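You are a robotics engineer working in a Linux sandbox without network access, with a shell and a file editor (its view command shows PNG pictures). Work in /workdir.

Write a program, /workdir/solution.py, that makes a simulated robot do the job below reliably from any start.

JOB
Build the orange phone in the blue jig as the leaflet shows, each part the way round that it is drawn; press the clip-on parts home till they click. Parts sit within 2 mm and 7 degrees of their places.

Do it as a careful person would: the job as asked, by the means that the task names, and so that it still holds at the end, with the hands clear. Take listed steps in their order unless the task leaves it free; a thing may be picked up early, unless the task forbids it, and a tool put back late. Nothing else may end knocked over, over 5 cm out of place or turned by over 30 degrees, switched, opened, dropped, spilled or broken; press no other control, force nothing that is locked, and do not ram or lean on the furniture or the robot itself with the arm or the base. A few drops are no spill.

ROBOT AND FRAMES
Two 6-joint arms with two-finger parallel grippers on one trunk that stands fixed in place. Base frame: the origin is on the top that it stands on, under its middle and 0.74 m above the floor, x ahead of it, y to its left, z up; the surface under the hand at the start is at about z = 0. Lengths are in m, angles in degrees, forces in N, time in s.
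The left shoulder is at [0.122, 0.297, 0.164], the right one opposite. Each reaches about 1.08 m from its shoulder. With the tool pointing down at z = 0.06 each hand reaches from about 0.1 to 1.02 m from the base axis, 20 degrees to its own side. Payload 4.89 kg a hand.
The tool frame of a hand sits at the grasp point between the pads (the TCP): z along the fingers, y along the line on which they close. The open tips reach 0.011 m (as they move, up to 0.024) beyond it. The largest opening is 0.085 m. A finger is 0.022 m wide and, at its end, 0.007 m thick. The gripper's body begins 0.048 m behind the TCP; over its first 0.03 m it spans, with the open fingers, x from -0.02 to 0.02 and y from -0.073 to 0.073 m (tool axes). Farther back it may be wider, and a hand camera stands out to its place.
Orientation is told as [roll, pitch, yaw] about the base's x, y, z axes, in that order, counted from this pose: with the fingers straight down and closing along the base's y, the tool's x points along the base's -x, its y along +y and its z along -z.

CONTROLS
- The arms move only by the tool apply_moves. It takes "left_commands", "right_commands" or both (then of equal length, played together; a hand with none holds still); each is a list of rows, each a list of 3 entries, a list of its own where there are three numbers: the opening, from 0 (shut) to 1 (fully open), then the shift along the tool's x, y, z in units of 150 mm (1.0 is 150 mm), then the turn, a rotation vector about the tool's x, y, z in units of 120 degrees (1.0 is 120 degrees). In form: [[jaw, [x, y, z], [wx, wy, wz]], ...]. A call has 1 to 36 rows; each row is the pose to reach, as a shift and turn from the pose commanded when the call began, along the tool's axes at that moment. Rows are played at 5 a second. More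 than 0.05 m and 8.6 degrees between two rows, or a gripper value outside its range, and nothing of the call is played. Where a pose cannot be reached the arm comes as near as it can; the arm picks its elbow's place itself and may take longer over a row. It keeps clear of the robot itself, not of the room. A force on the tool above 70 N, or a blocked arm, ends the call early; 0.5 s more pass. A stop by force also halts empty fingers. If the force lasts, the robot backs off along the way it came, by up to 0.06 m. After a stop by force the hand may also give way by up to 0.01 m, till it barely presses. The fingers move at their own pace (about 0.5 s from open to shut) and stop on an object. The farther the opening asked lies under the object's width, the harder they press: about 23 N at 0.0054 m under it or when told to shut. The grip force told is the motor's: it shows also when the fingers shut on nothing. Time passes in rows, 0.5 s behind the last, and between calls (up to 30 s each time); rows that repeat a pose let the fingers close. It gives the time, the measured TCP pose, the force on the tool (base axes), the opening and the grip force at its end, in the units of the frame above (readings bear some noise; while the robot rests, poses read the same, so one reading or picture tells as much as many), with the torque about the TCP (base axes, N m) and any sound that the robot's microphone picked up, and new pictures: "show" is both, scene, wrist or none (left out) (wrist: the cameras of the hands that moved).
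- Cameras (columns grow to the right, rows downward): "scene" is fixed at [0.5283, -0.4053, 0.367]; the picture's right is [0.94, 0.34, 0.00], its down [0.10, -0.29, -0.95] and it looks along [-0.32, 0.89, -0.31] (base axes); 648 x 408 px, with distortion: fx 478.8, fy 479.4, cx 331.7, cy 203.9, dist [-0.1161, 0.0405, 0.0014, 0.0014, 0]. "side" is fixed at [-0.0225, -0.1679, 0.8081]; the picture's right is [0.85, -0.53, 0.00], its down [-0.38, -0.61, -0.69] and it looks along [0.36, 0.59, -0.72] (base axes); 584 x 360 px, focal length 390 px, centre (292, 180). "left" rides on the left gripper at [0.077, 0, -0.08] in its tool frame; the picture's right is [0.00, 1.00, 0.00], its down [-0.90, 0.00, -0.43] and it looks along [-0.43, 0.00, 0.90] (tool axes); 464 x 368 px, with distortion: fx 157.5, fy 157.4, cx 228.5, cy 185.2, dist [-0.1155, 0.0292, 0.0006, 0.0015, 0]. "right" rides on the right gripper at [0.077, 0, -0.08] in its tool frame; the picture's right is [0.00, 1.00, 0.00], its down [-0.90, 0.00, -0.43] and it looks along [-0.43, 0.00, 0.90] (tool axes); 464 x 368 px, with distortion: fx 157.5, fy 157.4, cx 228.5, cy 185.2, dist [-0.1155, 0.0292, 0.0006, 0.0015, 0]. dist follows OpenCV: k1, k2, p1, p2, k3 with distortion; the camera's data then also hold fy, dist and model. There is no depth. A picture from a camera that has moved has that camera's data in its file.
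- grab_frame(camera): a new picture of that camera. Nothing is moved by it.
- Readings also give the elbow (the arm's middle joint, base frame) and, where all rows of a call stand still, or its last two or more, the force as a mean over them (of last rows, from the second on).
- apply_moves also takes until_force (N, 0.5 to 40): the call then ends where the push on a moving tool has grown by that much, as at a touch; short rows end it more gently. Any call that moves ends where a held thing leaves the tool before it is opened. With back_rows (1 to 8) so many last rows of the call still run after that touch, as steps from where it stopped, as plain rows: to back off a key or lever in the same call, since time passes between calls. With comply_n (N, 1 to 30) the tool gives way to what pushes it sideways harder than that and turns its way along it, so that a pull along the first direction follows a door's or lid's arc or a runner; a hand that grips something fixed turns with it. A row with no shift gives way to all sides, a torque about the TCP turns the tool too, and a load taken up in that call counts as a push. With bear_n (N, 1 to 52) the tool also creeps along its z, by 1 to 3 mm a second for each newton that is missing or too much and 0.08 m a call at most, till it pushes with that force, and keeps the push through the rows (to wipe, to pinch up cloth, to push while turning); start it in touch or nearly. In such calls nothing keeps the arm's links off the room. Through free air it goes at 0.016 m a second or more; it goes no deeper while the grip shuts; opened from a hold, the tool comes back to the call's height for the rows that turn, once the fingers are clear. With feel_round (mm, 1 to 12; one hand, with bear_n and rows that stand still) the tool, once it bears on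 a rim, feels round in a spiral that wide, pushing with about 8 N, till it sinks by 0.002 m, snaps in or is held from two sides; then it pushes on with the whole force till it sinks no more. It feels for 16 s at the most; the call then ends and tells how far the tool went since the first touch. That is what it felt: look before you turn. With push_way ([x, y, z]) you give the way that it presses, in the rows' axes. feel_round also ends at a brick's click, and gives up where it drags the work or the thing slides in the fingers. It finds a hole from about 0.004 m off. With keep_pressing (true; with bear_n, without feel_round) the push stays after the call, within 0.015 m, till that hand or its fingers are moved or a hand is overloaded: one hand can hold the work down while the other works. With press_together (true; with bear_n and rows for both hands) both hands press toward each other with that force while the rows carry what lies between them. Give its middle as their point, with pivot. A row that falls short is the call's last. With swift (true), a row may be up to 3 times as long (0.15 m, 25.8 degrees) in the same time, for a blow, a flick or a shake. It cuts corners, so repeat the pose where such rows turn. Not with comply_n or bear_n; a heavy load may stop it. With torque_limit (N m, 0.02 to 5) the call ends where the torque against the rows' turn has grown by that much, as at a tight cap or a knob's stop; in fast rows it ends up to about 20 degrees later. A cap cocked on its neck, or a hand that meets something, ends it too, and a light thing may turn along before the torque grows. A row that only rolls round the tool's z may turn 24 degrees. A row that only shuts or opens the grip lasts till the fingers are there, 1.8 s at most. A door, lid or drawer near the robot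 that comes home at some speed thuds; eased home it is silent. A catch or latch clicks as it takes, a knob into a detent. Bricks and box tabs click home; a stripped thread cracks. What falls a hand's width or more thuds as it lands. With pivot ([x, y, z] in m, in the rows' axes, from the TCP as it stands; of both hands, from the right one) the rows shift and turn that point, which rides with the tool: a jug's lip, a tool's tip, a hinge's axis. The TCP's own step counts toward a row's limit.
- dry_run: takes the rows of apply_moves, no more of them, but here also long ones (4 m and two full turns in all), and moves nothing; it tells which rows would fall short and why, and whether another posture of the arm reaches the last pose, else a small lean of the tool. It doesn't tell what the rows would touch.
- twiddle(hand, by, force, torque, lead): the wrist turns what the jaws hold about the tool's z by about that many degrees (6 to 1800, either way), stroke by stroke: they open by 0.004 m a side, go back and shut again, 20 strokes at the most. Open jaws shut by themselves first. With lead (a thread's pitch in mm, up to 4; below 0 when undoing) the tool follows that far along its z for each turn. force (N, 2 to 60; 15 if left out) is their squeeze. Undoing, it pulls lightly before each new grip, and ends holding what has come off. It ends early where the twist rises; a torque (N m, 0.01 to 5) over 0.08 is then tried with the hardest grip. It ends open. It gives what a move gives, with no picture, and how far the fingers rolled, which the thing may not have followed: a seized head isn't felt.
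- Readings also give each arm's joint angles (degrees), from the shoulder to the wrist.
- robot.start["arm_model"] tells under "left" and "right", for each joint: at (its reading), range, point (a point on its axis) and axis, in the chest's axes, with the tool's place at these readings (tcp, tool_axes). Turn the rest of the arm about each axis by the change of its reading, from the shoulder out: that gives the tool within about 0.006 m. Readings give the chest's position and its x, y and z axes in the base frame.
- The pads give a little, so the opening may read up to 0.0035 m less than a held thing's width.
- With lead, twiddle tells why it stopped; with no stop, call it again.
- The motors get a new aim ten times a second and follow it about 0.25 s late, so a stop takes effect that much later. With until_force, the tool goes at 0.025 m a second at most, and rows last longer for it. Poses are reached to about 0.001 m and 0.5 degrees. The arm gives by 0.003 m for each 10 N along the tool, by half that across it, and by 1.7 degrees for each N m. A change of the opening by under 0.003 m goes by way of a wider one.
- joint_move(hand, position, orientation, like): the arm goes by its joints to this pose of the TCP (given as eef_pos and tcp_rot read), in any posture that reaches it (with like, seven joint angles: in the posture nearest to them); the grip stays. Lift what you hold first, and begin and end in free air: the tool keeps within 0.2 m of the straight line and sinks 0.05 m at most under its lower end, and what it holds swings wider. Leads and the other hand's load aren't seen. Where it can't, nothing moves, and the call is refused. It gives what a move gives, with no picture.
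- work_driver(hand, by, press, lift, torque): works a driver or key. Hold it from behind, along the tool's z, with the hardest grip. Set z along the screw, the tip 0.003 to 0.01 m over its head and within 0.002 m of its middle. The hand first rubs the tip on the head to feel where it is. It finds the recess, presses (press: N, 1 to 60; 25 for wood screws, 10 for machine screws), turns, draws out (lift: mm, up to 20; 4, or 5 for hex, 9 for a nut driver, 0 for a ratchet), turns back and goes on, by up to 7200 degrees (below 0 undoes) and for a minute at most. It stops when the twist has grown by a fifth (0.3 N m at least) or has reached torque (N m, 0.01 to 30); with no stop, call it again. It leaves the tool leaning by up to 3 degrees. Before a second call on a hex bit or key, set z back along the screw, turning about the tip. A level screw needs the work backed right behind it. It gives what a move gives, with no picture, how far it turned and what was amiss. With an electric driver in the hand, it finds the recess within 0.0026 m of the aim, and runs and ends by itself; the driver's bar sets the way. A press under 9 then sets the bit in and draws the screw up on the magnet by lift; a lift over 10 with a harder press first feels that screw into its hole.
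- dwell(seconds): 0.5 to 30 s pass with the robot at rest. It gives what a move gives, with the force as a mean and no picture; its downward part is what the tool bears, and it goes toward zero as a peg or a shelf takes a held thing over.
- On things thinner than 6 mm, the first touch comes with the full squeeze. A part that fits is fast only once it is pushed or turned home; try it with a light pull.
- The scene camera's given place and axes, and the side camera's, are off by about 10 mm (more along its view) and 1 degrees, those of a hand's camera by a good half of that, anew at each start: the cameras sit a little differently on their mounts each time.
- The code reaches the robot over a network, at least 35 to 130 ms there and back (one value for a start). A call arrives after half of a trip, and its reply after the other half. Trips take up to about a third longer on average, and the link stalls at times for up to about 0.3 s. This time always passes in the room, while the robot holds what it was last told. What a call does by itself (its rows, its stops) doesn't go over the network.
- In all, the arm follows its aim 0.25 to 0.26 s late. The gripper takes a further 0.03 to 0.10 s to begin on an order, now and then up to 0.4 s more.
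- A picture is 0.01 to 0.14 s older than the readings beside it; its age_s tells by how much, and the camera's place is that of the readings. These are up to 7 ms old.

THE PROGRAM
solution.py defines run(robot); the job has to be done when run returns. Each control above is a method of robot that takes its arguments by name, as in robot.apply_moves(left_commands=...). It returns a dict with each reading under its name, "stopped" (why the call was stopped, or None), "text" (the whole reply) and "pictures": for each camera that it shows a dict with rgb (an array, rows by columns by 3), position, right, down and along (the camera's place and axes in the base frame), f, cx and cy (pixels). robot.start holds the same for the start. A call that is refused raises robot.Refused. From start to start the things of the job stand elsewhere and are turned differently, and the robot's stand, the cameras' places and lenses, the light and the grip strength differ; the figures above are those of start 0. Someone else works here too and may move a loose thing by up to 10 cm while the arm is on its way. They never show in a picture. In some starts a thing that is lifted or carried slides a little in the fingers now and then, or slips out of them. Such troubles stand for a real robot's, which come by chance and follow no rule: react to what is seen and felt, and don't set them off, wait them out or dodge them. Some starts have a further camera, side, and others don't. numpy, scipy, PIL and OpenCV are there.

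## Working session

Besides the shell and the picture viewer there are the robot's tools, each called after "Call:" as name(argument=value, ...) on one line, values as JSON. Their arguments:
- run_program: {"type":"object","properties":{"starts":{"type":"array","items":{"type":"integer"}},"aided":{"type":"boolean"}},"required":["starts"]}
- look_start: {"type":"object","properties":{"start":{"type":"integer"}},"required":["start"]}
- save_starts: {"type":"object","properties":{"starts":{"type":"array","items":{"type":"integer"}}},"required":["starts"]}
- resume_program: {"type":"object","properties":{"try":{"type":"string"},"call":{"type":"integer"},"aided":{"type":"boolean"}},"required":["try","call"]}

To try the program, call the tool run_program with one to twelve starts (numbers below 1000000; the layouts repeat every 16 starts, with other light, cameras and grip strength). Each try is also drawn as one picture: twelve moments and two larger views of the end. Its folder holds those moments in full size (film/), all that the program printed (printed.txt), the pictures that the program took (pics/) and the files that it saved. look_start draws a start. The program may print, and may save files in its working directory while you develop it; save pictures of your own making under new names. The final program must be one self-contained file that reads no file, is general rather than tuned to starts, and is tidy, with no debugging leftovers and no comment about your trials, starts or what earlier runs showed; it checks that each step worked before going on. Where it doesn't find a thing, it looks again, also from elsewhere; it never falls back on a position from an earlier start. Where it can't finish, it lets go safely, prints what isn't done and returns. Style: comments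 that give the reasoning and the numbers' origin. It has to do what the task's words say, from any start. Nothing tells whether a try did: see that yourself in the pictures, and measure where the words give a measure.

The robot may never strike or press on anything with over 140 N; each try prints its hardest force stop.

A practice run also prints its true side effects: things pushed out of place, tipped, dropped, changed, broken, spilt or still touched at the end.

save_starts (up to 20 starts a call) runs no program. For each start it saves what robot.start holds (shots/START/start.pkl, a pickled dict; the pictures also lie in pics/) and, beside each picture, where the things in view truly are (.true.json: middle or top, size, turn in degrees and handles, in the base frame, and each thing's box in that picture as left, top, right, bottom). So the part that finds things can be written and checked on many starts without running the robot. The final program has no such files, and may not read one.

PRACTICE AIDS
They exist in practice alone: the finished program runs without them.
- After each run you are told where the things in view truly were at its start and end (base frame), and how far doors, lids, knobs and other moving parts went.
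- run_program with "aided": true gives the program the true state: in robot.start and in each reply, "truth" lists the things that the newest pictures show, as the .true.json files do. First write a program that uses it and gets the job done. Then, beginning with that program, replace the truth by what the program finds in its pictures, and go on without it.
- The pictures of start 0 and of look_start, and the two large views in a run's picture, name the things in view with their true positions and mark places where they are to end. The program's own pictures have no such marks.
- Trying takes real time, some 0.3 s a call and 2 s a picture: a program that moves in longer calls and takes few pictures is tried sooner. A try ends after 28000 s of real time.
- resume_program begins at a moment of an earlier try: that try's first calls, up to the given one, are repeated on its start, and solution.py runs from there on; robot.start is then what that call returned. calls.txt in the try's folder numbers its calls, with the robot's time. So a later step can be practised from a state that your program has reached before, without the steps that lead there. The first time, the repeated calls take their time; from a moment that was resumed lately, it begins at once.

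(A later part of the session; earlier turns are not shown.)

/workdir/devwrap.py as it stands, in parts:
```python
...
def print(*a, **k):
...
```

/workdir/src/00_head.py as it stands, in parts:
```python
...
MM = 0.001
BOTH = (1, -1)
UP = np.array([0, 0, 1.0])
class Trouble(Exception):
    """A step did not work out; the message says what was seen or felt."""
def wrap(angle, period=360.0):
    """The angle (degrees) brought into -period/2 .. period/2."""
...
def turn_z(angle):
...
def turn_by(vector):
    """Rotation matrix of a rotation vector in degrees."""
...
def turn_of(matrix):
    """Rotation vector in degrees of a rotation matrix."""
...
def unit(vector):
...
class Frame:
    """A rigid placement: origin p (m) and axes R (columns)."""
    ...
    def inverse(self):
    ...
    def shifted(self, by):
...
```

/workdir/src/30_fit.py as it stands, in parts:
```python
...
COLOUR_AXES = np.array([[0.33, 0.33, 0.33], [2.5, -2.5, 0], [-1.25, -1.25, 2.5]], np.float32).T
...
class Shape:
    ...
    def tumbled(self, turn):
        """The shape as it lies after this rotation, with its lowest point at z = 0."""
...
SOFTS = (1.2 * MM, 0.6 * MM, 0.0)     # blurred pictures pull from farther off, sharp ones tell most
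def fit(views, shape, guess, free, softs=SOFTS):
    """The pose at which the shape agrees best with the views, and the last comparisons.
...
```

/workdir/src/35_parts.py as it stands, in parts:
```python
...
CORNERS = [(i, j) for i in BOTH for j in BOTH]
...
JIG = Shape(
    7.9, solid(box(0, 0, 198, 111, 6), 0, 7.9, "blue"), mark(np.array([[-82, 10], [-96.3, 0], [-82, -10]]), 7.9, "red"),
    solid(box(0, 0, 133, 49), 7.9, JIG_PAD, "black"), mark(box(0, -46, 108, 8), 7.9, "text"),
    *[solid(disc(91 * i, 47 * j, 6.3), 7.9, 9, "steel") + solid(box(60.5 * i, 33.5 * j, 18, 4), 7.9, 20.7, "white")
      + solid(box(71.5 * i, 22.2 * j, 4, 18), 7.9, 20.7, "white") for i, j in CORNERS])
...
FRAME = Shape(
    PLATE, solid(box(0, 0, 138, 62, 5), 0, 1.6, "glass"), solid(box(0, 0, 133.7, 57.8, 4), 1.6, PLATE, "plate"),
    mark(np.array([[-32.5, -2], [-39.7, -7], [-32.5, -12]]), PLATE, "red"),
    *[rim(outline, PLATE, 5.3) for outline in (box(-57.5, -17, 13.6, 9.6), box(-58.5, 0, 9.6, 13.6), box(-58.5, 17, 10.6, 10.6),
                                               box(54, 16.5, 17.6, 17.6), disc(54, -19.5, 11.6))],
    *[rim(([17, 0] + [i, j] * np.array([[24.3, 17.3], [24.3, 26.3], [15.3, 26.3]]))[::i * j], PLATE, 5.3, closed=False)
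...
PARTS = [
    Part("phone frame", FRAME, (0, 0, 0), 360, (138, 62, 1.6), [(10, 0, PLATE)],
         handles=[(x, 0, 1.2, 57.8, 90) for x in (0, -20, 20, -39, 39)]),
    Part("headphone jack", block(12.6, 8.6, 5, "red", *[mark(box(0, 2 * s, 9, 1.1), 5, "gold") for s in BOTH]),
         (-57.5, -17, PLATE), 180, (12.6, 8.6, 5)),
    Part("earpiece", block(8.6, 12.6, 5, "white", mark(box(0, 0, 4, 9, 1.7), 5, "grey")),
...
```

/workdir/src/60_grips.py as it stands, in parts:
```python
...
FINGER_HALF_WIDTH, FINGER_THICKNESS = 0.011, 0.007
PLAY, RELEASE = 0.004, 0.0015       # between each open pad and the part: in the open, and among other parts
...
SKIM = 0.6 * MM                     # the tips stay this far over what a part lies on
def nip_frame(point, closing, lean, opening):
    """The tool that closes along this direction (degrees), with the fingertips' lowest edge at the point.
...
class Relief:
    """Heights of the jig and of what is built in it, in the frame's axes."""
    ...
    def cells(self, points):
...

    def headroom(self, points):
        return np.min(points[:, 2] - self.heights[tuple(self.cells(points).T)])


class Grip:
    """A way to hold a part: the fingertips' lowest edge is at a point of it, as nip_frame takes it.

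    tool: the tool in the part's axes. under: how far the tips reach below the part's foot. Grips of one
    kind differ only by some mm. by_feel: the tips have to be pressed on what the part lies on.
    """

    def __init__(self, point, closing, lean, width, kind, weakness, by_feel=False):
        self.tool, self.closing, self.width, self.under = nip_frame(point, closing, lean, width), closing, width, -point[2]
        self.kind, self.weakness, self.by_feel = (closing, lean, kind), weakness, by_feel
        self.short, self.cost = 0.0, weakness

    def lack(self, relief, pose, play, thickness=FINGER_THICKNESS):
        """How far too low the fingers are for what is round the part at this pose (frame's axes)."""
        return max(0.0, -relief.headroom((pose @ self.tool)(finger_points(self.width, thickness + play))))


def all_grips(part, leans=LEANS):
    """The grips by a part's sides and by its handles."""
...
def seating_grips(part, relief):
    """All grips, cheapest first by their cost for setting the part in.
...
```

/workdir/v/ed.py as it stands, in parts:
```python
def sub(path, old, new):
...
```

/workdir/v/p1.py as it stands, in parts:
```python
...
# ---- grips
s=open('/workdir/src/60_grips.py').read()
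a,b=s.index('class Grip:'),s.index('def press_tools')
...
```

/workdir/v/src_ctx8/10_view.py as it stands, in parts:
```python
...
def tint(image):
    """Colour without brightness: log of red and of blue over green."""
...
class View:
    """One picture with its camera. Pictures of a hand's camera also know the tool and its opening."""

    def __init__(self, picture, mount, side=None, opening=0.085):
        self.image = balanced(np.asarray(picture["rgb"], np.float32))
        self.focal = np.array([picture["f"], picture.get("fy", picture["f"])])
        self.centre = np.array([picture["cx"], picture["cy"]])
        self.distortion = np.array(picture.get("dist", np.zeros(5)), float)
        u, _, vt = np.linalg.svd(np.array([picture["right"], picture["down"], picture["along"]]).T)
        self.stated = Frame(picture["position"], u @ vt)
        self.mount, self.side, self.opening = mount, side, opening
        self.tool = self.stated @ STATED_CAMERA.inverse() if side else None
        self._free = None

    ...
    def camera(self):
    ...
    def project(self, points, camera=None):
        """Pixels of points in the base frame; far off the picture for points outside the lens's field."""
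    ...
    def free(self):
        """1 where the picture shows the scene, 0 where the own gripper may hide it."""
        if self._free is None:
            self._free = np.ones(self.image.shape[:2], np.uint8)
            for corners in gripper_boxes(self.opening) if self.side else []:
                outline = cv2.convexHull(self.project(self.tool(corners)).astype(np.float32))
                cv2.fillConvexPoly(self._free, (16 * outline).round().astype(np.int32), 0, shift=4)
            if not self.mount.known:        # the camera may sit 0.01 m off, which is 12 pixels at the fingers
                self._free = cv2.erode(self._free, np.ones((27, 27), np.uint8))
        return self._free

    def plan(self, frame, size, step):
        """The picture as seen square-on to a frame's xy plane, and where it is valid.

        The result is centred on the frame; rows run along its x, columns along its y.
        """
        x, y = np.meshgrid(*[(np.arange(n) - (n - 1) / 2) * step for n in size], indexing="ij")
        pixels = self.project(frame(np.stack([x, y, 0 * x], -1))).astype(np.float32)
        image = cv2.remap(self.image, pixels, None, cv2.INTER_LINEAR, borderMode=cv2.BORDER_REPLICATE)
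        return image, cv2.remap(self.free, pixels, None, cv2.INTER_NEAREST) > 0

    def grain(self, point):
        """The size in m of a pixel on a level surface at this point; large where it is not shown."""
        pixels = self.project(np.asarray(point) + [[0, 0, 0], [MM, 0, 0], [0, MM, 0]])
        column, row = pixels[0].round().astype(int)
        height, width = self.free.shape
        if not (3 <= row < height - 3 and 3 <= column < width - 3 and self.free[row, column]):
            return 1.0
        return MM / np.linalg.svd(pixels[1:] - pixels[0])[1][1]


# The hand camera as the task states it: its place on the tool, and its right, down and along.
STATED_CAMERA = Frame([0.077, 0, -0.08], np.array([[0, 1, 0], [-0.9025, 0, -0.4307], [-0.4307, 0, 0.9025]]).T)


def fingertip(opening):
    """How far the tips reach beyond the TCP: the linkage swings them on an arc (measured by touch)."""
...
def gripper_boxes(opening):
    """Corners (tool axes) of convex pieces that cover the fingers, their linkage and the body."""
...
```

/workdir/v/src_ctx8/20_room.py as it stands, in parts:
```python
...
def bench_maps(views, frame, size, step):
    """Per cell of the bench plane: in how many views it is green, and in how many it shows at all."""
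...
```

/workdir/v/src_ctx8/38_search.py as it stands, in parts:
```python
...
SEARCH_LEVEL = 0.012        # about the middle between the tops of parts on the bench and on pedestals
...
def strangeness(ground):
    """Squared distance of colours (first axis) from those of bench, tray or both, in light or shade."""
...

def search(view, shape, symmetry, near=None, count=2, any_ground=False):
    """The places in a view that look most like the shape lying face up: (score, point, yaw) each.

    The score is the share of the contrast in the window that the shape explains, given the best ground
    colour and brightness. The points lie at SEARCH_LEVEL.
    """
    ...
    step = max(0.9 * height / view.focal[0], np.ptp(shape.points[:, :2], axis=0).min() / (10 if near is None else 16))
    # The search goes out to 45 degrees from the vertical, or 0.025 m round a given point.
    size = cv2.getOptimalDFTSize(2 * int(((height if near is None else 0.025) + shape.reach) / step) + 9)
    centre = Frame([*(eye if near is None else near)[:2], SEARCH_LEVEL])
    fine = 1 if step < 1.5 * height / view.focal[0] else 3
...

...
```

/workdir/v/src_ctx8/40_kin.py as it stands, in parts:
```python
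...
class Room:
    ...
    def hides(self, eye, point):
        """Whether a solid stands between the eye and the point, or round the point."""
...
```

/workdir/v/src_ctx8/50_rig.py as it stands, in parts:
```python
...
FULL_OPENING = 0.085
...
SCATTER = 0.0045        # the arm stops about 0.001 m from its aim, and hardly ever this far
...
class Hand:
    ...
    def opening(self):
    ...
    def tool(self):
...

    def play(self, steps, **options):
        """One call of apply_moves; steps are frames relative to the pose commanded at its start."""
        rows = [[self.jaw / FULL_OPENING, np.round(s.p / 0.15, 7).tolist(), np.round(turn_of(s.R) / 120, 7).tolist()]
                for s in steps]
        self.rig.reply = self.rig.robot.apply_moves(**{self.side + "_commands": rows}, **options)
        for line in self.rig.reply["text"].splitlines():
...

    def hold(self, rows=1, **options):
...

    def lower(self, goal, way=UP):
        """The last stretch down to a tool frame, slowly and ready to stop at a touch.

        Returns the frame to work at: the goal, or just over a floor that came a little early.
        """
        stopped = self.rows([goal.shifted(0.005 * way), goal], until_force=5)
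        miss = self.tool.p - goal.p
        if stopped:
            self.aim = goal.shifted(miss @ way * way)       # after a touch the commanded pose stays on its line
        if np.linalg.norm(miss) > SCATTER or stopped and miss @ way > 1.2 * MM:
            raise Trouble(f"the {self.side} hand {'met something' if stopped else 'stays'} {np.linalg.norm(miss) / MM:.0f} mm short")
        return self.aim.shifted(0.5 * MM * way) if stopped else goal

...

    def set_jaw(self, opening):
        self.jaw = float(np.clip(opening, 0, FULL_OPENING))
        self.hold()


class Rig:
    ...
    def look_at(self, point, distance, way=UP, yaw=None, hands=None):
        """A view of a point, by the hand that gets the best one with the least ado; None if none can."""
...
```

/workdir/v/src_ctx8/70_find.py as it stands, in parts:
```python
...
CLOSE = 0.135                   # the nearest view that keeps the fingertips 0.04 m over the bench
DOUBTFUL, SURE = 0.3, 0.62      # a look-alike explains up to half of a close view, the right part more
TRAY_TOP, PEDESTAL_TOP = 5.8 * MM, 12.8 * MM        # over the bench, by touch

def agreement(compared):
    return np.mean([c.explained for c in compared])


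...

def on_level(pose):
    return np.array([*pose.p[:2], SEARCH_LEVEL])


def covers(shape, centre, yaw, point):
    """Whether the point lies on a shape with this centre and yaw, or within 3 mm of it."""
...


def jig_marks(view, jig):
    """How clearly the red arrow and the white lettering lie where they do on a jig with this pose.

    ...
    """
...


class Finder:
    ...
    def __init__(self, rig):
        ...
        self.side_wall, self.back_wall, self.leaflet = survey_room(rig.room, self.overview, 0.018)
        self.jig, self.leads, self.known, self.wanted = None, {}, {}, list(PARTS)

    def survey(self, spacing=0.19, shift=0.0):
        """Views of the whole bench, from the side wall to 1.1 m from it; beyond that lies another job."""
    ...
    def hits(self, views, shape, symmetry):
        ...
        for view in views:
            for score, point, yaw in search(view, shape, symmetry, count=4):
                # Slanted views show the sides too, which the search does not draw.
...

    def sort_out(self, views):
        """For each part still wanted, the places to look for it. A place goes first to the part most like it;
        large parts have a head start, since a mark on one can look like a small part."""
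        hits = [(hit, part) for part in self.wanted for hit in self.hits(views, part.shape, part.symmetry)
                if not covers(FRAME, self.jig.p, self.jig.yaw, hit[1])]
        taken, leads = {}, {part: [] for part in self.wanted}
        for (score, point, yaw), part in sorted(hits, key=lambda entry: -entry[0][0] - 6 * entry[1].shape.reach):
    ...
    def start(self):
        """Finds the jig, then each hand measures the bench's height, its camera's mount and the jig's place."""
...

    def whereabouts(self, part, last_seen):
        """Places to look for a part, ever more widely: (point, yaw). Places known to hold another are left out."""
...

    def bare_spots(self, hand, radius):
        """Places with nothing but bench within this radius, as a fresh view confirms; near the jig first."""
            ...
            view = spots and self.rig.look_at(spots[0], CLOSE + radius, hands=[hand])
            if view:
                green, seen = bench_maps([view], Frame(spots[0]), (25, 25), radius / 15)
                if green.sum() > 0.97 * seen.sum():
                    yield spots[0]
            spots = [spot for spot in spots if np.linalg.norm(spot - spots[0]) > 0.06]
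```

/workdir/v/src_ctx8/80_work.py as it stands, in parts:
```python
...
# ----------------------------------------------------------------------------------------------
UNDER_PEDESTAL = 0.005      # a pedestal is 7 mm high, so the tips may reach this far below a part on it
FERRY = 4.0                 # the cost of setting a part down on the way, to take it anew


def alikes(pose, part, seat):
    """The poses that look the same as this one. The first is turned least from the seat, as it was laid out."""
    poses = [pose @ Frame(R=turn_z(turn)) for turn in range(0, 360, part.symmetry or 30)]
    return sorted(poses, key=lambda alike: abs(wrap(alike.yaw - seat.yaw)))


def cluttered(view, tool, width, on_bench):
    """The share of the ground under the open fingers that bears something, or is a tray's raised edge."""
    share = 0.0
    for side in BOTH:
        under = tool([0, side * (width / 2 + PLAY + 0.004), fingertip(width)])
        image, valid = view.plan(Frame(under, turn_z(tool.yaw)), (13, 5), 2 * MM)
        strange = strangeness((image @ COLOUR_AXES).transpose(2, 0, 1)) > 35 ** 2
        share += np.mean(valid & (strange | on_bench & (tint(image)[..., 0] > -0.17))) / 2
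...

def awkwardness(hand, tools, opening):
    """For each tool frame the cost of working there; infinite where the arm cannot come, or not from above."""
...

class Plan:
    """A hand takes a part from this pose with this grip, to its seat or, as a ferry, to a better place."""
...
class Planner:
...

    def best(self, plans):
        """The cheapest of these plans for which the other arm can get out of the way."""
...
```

```bash
cd /workdir && cat > v/p2.py <<'EOF'
from ed import sub
# ---- view
sub('10_view.py', '''            for corners in gripper_boxes(self.opening) if self.side else []:
                outline = cv2.convexHull(self.project(self.tool(corners)).astype(np.float32))
                cv2.fillConvexPoly(self._free, (16 * outline).round().astype(np.int32), 0, shift=4)
''', '''            for corners in gripper_boxes(self.opening):
                self.hide(corners)
''')
sub('10_view.py', '''    def plan(self, frame, size, step):''', '''    def hide(self, corners):
        """Leaves out what lies behind a convex body with these corners (tool axes)."""
        outline = cv2.convexHull(self.project(self.tool(corners)).astype(np.float32))
        cv2.fillConvexPoly(self.free, (16 * outline).round().astype(np.int32), 0, shift=4)

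    def plan(self, frame, size, step):''')
sub('10_view.py', '''    """One picture with its camera. Pictures of a hand's camera also know the tool and its opening."""

    def __init__(self, picture, mount, side=None, opening=0.085):''', '''    """One picture of a hand's camera, with that camera, the tool and its opening."""

    def __init__(self, picture, mount, side, opening):''')
sub('10_view.py', "self.tool = self.stated @ STATED_CAMERA.inverse() if side else None", "self.tool = self.stated @ STATED_CAMERA.inverse()")
s = open('/workdir/src/10_view.py').read()
a, b = s.index('\n    def grain(self'), s.index('\n\n# The hand camera as the task')
open('/workdir/src/10_view.py', 'w').write(s[:a] + s[b:])
# ---- rig
sub('50_rig.py', '''    def play(self, steps, **options):
        """One call of apply_moves; steps are frames relative to the pose commanded at its start."""
        rows = [[self.jaw / FULL_OPENING, np.round(s.p / 0.15, 7).tolist(), np.round(turn_of(s.R) / 120, 7).tolist()]
                for s in steps]
''', '''    def play(self, steps, jaws=None, **options):
        """One call of apply_moves; steps are frames relative to the pose commanded at its start."""
        rows = [[jaw / FULL_OPENING, np.round(s.p / 0.15, 7).tolist(), np.round(turn_of(s.R) / 120, 7).tolist()]
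                for s, jaw in zip(steps, jaws or [self.jaw] * len(steps))]
''')
sub('50_rig.py', '''    def set_jaw(self, opening):
        self.jaw = float(np.clip(opening, 0, FULL_OPENING))
        self.hold()
''', '''    def set_jaw(self, *openings):
        """Takes the fingers to each of these openings in turn."""
        jaws = np.clip(openings, 0, FULL_OPENING).tolist()
        self.jaw = jaws[-1]
        self.hold(len(jaws), jaws=jaws)
''')
sub('50_rig.py', '''    def lower(self, goal, way=UP):
        """The last stretch down to a tool frame, slowly and ready to stop at a touch.

        Returns the frame to work at: the goal, or just over a floor that came a little early.
        """
        stopped = self.rows([goal.shifted(0.005 * way), goal], until_force=5)
        miss = self.tool.p - goal.p
        if stopped:
            self.aim = goal.shifted(miss @ way * way)       # after a touch the commanded pose stays on its line
        if np.linalg.norm(miss) > SCATTER or stopped and miss @ way > 1.2 * MM:
            raise Trouble(f"the {self.side} hand {'met something' if stopped else 'stays'} {np.linalg.norm(miss) / MM:.0f} mm short")
''', '''    def lower(self, goal, way=UP, early=1.2 * MM):
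        """The last stretch down to a tool frame, slowly and ready to stop at a touch.

        Returns the frame to work at: the goal, or just over a floor that came at most this much early.
        """
        stopped = self.rows([goal.shifted(0.005 * way), goal], until_force=5)
        miss = self.tool.p - goal.p
        if stopped:
            self.aim = goal.shifted(miss @ way * way)       # after a touch the commanded pose stays on its line
        if (miss @ way > early or "held thing" in stopped) if stopped else np.linalg.norm(miss) > SCATTER:
            raise Trouble(f"the {self.side} hand stays {np.linalg.norm(miss) / MM:.0f} mm short: {stopped or 'not stopped'}")
''')
# ---- search
sub('38_search.py', 'def search(view, shape, symmetry, near=None, count=2, any_ground=False):', 'def search(view, shape, symmetry, count, near=None, within=0.0, any_ground=False):')
sub('38_search.py', '''    # The search goes out to 45 degrees from the vertical, or 0.025 m round a given point.
    size = cv2.getOptimalDFTSize(2 * int(((height if near is None else 0.025) + shape.reach) / step) + 9)
''', '''    # Unless it is to stay near a point, the search goes out to 45 degrees from the vertical.
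    size = cv2.getOptimalDFTSize(2 * int(((height if near is None else within) + shape.reach) / step) + 9)
''')
# ---- grips
sub('60_grips.py', '''    tool: the tool in the part's axes. under: how far the tips reach below the part's foot. Grips of one
    kind differ only by some mm. by_feel: the tips have to be pressed on what the part lies on.
    """
''', '''    tool and tips: the tool and the open fingertips' corners, in the part's axes. Grips of one kind differ
    only by some mm. by_feel: the tips have to be pressed on what is under them.
    """
''')
sub('60_grips.py', '''        self.tool, self.closing, self.width, self.under = nip_frame(point, closing, lean, width), closing, width, -point[2]
        self.kind, self.weakness, self.by_feel = (closing, lean, kind), weakness, by_feel
''', '''        self.tool, self.closing, self.lean, self.width = nip_frame(point, closing, lean, width), closing, lean, width
        self.tips = self.tool([[i * FINGER_HALF_WIDTH, j * (width / 2 + PLAY + FINGER_THICKNESS), fingertip(width)] for i, j in CORNERS])
        self.below_foot = point[2] < 0
        self.kind, self.weakness, self.by_feel = (closing, lean, kind), weakness, by_feel
''')
EOF
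cd v && python3 p2.py && cd .. && cat lib.py && grep -n "grain" *.py v/*.py | head; ls runs | tail -30; cat v/slips.py
```

```text
import glob
for _f in sorted(glob.glob('/workdir/src/[0-9]*.py')): exec(compile(open(_f).read(),_f,'exec'))
import pickle,json,sys,time
np.set_printoptions(suppress=True,linewidth=200,precision=4)
dev.py:32:        g.append(v.grain(F.p) if d>steep else 1)
dev.py:61:    g=[v.grain(F.p) if unit(v.camera.p-F.p)[2]>0.6 else 1 for v in V]; idx=[i for i in np.argsort(g)[:n] if g[i]<1.0e-3]
models0.py:81:    g=[v.grain(p) if unit(v.camera.p-p)[2]>steep else 1 for v in V]
solution.py:159:    def grain(self, point):
solution.py:615:GRAIN = 10                  # the variance that the pictures' grain leaves in a cell
v/p2.py:22:a, b = s.index('\n    def grain(self'), s.index('\n\n# The hand camera as the task')
v/pairs.py:15:            if t and a.grain(np.array(t[0]['centre']))<1.2e-3 and b.grain(np.array(t[0]['centre']))<1.3e-3:
v/pal.py:8:        vs=sorted([v for v in V if v.grain(c)<2.2e-3],key=lambda v:np.linalg.norm(v.camera.p[:2]-c[:2]))[:2]
027_start26
027_start29
027_start30
027_start31
028_start5
029_start5
030_start36
030_start37
030_start38
030_start40
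030_start43
030_start44
030_start45
030_start47
031_start48
031_start49
031_start50
031_start51
031_start52
031_start53
031_start55
031_start57
031_start58
031_start60
031_start62
031_start63
032_start49
033_start49
034_start49
035_start49
import sys; sys.path.insert(0,'/workdir')
from dev import *
import os
def truth(r):
    tr=r.get('truth') or []; return tr.get('things',tr) if isinstance(tr,dict) else tr
for run in sorted(os.listdir('/workdir/runs')):
    if run[:3] not in sys.argv[1:]: continue
    try: E=replies(run)
    except FileNotFoundError: continue
    last={}
    for i,(n,tag,kw,r) in enumerate(E):
        side='left' if 'left_commands' in kw else 'right'
        rows=kw.get(side+'_commands')
        if not rows: continue
        w=r[side+'_gripper_width']; jaw=rows[-1][0]*0.085
        p=last.get(side)
        if p and abs(p[1]-jaw)<1e-6 and jaw>1e-4 and p[0]-jaw>0.003 and (w-jaw<0.002 or 'held thing' in (r['stopped'] or '')):
            # later truth
            nm=tag.replace('camera cover','bezel'); T=None
            for m in E[i+1:i+14]:
                t=[t for t in truth(m[3]) if t['name'].endswith(nm)]
                if t: T=t[0]
                if t and m[0]>n+3: break
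            pz=E[i-1][3][side+'_eef_pos']
            print(run,n,tag,side,len(rows),'rows from',np.round(np.array(pz)*1e3),'to',np.round(np.array(r[side+'_eef_pos'])*1e3),(r['stopped'] or '')[:12],'->',T and (np.round(np.array(T['centre'])*1e3),T['yaw'],T.get('tilt')))
        last[side]=(w,jaw)
```

```bash
cd /workdir && cat > v/p3.py <<'EOF'
from ed import sub
F = '70_find.py'
s = open('/workdir/src/' + F).read()
a, b = s.index('def agreement(compared):'), s.index('def on_level(pose):')
s = s[:a] + '''class Sighting:
    """A part as views show it. stance is the part itself if it lies face up, else one of its tumbled."""

    def __init__(self, stance, pose, compared=(), view=None):
        self.stance, self.pose, self.compared, self.view = stance, pose, compared, view

    @property
    def agreed(self):
        return np.mean([c.explained for c in self.compared])

    @cached_property
    def merit(self):
        return (self.agreed + np.mean([c.likeness for c in self.compared])) / 2

    @property
    def lead(self):
        """Its point on SEARCH_LEVEL and its yaw, as a search gives them."""
        return np.array([*self.pose.p[:2], SEARCH_LEVEL]), self.pose.yaw


def measure(views, stance, point, yaw, levels):
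    """The sighting of a part that the first view shows at this point (on SEARCH_LEVEL) with about this yaw.

    Pictures tell a small part's height only to a few mm, so it is put on one of the levels (height,
    head start) that it can lie on, unless it clearly fits better askew or higher up.
    """
    shape, eye = stance.shape, views[0].camera.p
    turn, softs = "Z" * bool(stance.symmetry), SOFTS if stance.long else SOFTS[1:]
    tries = []
    for foot, head_start in levels:
        top = eye + (point - eye) * (eye[2] - foot - shape.level) / (eye[2] - point[2])
        for flip in (0, 180) if stance.symmetry == 360 else (0,):
            seen = Sighting(stance, *fit(views, shape, Frame(top - shape.level * UP, turn_z(yaw + flip)), "xy" + turn, softs))
            tries.append((seen.merit + head_start, seen))
    _, seen = max(tries, key=lambda entry: entry[0])
    # A long part may lie with one end on the edge of a tray or of the jig.
    for free, gain in (("xyz" + turn, 0.08), ("xyzXYZ", 0.03))[:1 + stance.long]:
        loose = Sighting(stance, *fit(views, shape, seen.pose, free, softs))
        if loose.merit > seen.merit + gain and (loose.pose.tilt > 1.5 or loose.pose.p[2] > seen.pose.p[2] + 1.5 * MM):
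            seen = loose
    return seen


''' + s[s.index('def covers(shape, centre'):]
a = s.index('    def whereabouts(self')
s = s[:a] + '''    def stances(self, part):
        return [part] + part.tumbled * self.upset

    def whereabouts(self, part, last_seen):
        """Places to look for a part, ever more widely: (point, yaw). Places known to hold another are left out."""
        def open_leads(leads):
            others = [other for other in self.wanted if other is not part]
            return (lead for lead in leads if not any(
                covers(other.shape, *self.known[other], lead[0]) for other in others if other in self.known))

        leads = [last_seen] if last_seen else []
        leads += open_leads(([self.known[part]] if part in self.known else []) + self.leads[part][:4])
        yield from leads[:1]
        yield from open_leads(leads[1:2] * (not last_seen))
        if leads:
            # It may have been moved by 0.1 m. The fingers hide one side, so the hand turns and looks again.
            views = [self.rig.look_at(leads[0][0], 0.21)]
            if views[0]:
                views.append(self.rig.look_at(leads[0][0], 0.21, yaw=views[0].tool.yaw, hands=[self.rig.hands[views[0].side]]))
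            yield from open_leads(self.sort_out([view for view in views if view])[part][:2])
        yield from open_leads(leads[1 if last_seen else 2:])
        for spacing, shift in ((0.19, 0.09), (0.14, 0.0)):
            self.overview = self.survey(spacing, shift)
            self.leads = self.sort_out(self.overview)
            yield from open_leads(self.leads[part][:4])

    def on_jig(self, point):
        return covers(JIG, self.jig.p, self.jig.yaw, point)

    def levels(self, hand, stance, point):
        """The heights at which a part's foot can be at this point, each with its head start in the choice."""
        if self.on_jig(point):
            heights = self.relief.under(hand.phone.inverse()(point), 0.6 * stance.shape.reach)
            heights = {*np.round(np.percentile(heights, (25, 60, 90), method="nearest"), 3)}
            return [(hand.phone.p[2] + height, 0) for height in heights]
        # Taken too high, a part is only missed; taken too low, the pads hold its pedestal and lift the tray.
        return [(hand.bench, 0), (hand.bench + TRAY_TOP, 0), (hand.bench + PEDESTAL_TOP - stance.shape.sag, 0.05)]

    def match(self, hand, views, stance, point, within):
        """The sightings of a part with this stance, if two close views show something like it near the point."""
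        found = []
        for pair in (views, views[::-1]):
            for score, place, yaw in search(pair[0], stance.shape, stance.symmetry, 1, point, within, self.on_jig(point)):
                if score > 0.22 and all(seen.agreed < SURE for seen in found) and not self.rig.room.hides(pair[0].camera.p, place):
                    found.append(measure(pair, stance, place, yaw, self.levels(hand, stance, place)))
        return sorted((seen for seen in found if seen.agreed > DOUBTFUL), key=lambda seen: -seen.agreed)[:1]

    def stands(self, hand, seen):
        """Whether the part is seen on a pedestal."""
        return abs(seen.pose.p[2] - hand.bench - PEDESTAL_TOP + seen.stance.shape.sag) < 0.2 * MM

    def recognise(self, hand, views, part, point):
        """The sighting of the part in two close views of this point, or None."""
        within = 0.045 if self.upset else 0.025     # what slips from the fingers lands up to 0.035 m from them
        found = self.match(hand, views, part, point, within)
        if not any(self.stands(hand, seen) and seen.agreed > 0.45 for seen in found):
            for stance in self.stances(part)[1:]:
                found += [seen for seen in self.match(hand, views, stance, point, within) if seen.merit > 0.4]
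        print(f"  {hand.side} seen", *[f"[{self.stances(part).index(s.stance)}: {(s.pose.p / MM).round(1)} {s.pose.yaw:.0f} tilt {s.pose.tilt:.1f} {s.agreed:.2f} {s.merit:.2f}]" for s in found])  #D
        if not found:
            return None
        seen = max(found, key=lambda seen: seen.merit + 0.03 * (seen.stance is part))
        # It may be a look-alike or, unless it stands on a pedestal, a mark on a larger part.
        for other in self.wanted:
            larger = other.long and not part.long and not self.stands(hand, seen)
            if other is not part and (larger or seen.agreed < SURE or seen.stance is not part):
                for rival in self.match(hand, views, other, seen.lead[0], 0.025):
                    better = rival.agreed > min(seen.agreed, 0.5 if larger else 1)
                    if better and covers(other.shape, *rival.lead, seen.pose.p):
                        print(f"  that is the {other.name} {rival.agreed:.2f} {rival.merit:.2f}")  #D
                        self.known[other] = rival.lead
                        return None
        seen.view = views[0]
        return seen

    def inspect(self, hand, part, point):
        """Looks for the part near this point, from above and from the side."""
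        distance = CLOSE + 0.4 * part.shape.reach
        above = self.rig.look_at(point, distance, hands=[hand])
        if not above:
            raise Trouble(f"the {hand.side} hand gets no view of {point.round(3)}")
        # A second view from 30 degrees to the side gives the height, and is free of the metals' glare.
        ray = unit(above.camera.p - point)
        aside = above.tool.R[:, 1] * (-1 if ray @ above.tool.R[:, 1] > 0 else 1)
        views = [above, self.rig.look_at(point, distance, unit(ray + 0.58 * aside), hands=[hand]) or above]
        return self.recognise(hand, views, part, point)

''' + s[s.index('    def bare_spots(self'):]
open('/workdir/src/' + F, 'w').write(s)
sub(F, '''        self.jig, self.leads, self.known, self.wanted = None, {}, {}, list(PARTS)
''', '''        self.jig, self.leads, self.known = None, {}, {}
        self.built, self.wanted, self.relief = [], list(PARTS), Relief([])
        self.upset = False      # whether something has fallen, so that parts may lie any way up

    def tick_off(self):
        """The next part is in the phone."""
        self.built.append(self.wanted.pop(0))
        self.relief = Relief(self.built)
''')
sub(F, "search(view, shape, symmetry, count=4)", "search(view, shape, symmetry, 4)")
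sub(F, '''        hits = [(hit, part) for part in self.wanted for hit in self.hits(views, part.shape, part.symmetry)
                if not covers(FRAME, self.jig.p, self.jig.yaw, hit[1])]
''', '''        stances = [(stance, part) for part in self.wanted for stance in self.stances(part)[:None if part is self.wanted[0] else 1]]
        hits = [(hit, part) for stance, part in stances for hit in self.hits(views, stance.shape, stance.symmetry)
                if not covers(FRAME, self.jig.p, self.jig.yaw, hit[1])]
''')
sub(F, '''            if view:
                green, seen = bench_maps([view], Frame(spots[0]), (25, 25), radius / 15)
                if green.sum() > 0.97 * seen.sum():
                    yield spots[0]
''', '''            if view:
                view.hide(np.array([ball[:3] + ball[3] * np.array(way) for ball in hand.load for way in product(BOTH, repeat=3)]))
                if taken_up(view, Frame(spots[0]), (25, 25), radius / 15, True) < 0.03:
                    yield spots[0]
''')
sub(F, '''def jig_marks(view, jig):''', '''def taken_up(view, patch, size, step, on_bench):
    """The share of a patch of ground that is seen to bear something or, if it is to be bench, to be a tray."""
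    image, valid = view.plan(patch, size, step)
    strange = strangeness((image @ COLOUR_AXES).transpose(2, 0, 1)) > 35 ** 2
    return np.mean(valid & (strange | on_bench & (tint(image)[..., 0] > -0.17)))


def jig_marks(view, jig):''')
sub('60_grips.py', '''    def headroom(self, points):''', '''    def under(self, point, radius):
        """The heights within a square round a point."""
        low, high = self.cells(np.array([point - radius, point + radius]))
        return self.heights[low[0]:high[0] + 1, low[1]:high[1] + 1]

    def headroom(self, points):''')

F = '80_work.py'
s = open('/workdir/src/' + F).read()
a, b = s.index('UNDER_PEDESTAL = '), s.index('def alikes(')
s = s[:a] + '''UNDER_PEDESTAL = 0.005      # a pedestal is 7 mm high, so the tips may reach this far below a part on it
FERRY = 4.0                 # the cost of setting a part down on the way, to take it anew
# A tumbled part is righted by leaning the hand over with it. At these leans the camera, on one side, and
# the cable's plug, on the other, still pass over the trays.
STEEPEST = (-32, 48)


''' + s[b:]
a, b = s.index('def cluttered('), s.index('def awkwardness(')
s = s[:a] + '''def cluttered(view, tool, width, on_bench):
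    """The share of the ground under the open fingers that is taken up."""
    spots = [tool([0, side * (width / 2 + PLAY + 0.004), fingertip(width)]) for side in BOTH]
    return np.mean([taken_up(view, Frame(spot, turn_z(tool.yaw)), (13, 5), 2 * MM, on_bench) for spot in spots])


''' + s[b:]
a, b = s.index('class Plan:'), s.index('    def best(self, plans):')
s = s[:a] + '''def righting(stance, grip):
    """The lean at which to let go of a tumbled part, and the cost of how it is turned then."""
    def askew(lean):
        face = grip.tool.R @ turn_by([0, lean - grip.lean, 0]) @ grip.tool.R.T @ stance.shape.face
        return np.degrees(np.arccos(np.clip(face[2], -1, 1)))

    lean = min(STEEPEST, key=askew)
    # Turned by less than 45 degrees toward face up, it would fall back; then it is only brought to more room.
    gain = askew(grip.lean) - askew(lean)
    return (lean, -0.1 * gain) if gain > 43 else (grip.lean, 3.0)


class Plan:
    """A hand takes a part that lies so with this grip: to its seat, or aside to let it go with this lean."""

    def __init__(self, cost, hand, stance, pose, grip, play, aside=None):
        self.cost, self.hand, self.stance, self.pose, self.grip, self.play = cost, hand, stance, pose, grip, play
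        self.tool, self.ferry, self.lean = pose @ grip.tool, aside is not None, grip.lean if aside is None else aside


class Planner:
    """Finds the next part and the best way to take it; what has failed before is tried last."""

    def __init__(self, finder):
        self.finder, self.part = finder, finder.wanted[0]
        self.hands = [hand for hand in finder.rig.hands.values() if hand.phone]
        self.grips = {self.part: seating_grips(self.part, finder.relief)}
        self.last_seen, self.failed = None, []
        self.astray = False         # whether it lies where it fell, or where it did not go in

    def usable_grips(self, hand, stance, pose):
        """Of each kind the best grip for which the fingers have room where the part lies: (cost, grip, play)."""
        if stance not in self.grips:
            self.grips[stance] = all_grips(stance, (*STEEPEST, 0, 22, -22))
        in_phone, floor = hand.phone.inverse() @ pose, pose(stance.shape.points)[:, 2].min()
        by_jig = np.all(np.abs(in_phone.p[:2]) < JIG.points.max(0)[:2] + stance.shape.reach + 0.02)
        raised = floor - hand.bench > (TRAY_TOP + PEDESTAL_TOP) / 2
        floor += -UNDER_PEDESTAL if raised and (stance.thin or self.finder.on_jig(pose.p)) else SKIM
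        best = {}
        for grip in self.grips[stance]:
            if (raised and not self.failed) if grip.by_feel else pose(grip.tips)[:, 2].min() < floor - 0.1 * MM:
                continue
            for play in (PLAY, RELEASE)[:1 + by_jig]:
                # The relief counts parts 0.8 mm too high, and a grip can lose about as much of its depth.
                lack = grip.lack(self.finder.relief, in_phone, play) if by_jig else 0.0
                cost = 2 * lack / MM + (play < PLAY)
                rival = best.get(grip.kind)
                if lack < 1.5 * MM and not (rival and rival[0] + rival[1].cost <= cost + grip.cost):
                    best[grip.kind] = (cost, grip, play)
        return best.values()

    def plans(self, hand, seen):
        stance, pose, found = seen.stance, seen.pose, []
        seat, cheapest = hand.phone @ self.part.place, self.grips[self.part][0]
        ferry = cheapest.cost - cheapest.weakness + FERRY * (1 + sum(plan.ferry for plan in self.failed))
        # What is not clearly seen to lie face up after a fall gets a better look on the bare bench first.
        unsure = self.astray and not stance.thin and seen.compared and seen.agreed < SURE
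        on_jig, on_bench = self.finder.on_jig(pose.p), pose.p[2] - hand.bench < TRAY_TOP / 2
        for extra, grip, play in self.usable_grips(hand, stance, pose):
            # Turning the pose by the part's symmetry only repeats another grip, with another way into the seat.
            poses = [pose] if on_jig or stance is not self.part else alikes(pose, stance, seat)
            tools = [alike @ grip.tool for alike in poses]
            *costs, at_seat = awkwardness(hand, tools + [seat @ grip.tool], grip.width + 2 * play)
            for alike, tool, cost in zip(poses, tools, costs):
                if cost == np.inf:
                    continue
                cost += extra + 0.5 * (alike is not poses[0]) + 0.3 * np.linalg.norm(tool.p - hand.tool.p)
                cost += abs(wrap(tool.yaw - hand.tool.yaw)) / 900
                if seen.view and not on_jig:
                    cost += 8 * cluttered(seen.view, tool, grip.width, on_bench)
                for bad in self.failed:
                    if np.linalg.norm(bad.tool.p - tool.p) < 0.04:
                        cost += 2 * (tool.R[:, 1] @ bad.tool.R[:, 1]) ** 4
                        cost += 2 * (bad.hand is hand and tool.R[:, 0] @ bad.tool.R[:, 0] > 0.9)
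                if stance is not self.part:
                    lean, turned = righting(stance, grip)
                    found.append(Plan(cost + grip.weakness + turned, hand, stance, alike, grip, play, lean))
                    continue
                found.append(Plan(cost + grip.cost + at_seat + 20 * unsure, hand, stance, alike, grip, play))
                if not (grip.below_foot and on_jig):
                    found.append(Plan(cost + grip.weakness + ferry, hand, stance, alike, grip, play, grip.lean))
        return [plan for plan in found if plan.cost < np.inf]

    def prospect(self, pose):
        """What it would cost to bring the part straight to its seat from this pose."""
        plans = [plan for hand in self.hands for plan in self.plans(hand, Sighting(self.part, pose))]
        return min((plan.cost for plan in plans if not plan.ferry), default=99)

''' + s[b:]
open('/workdir/src/' + F, 'w').write(s)
EOF
echo
```

```text
(no output)
```

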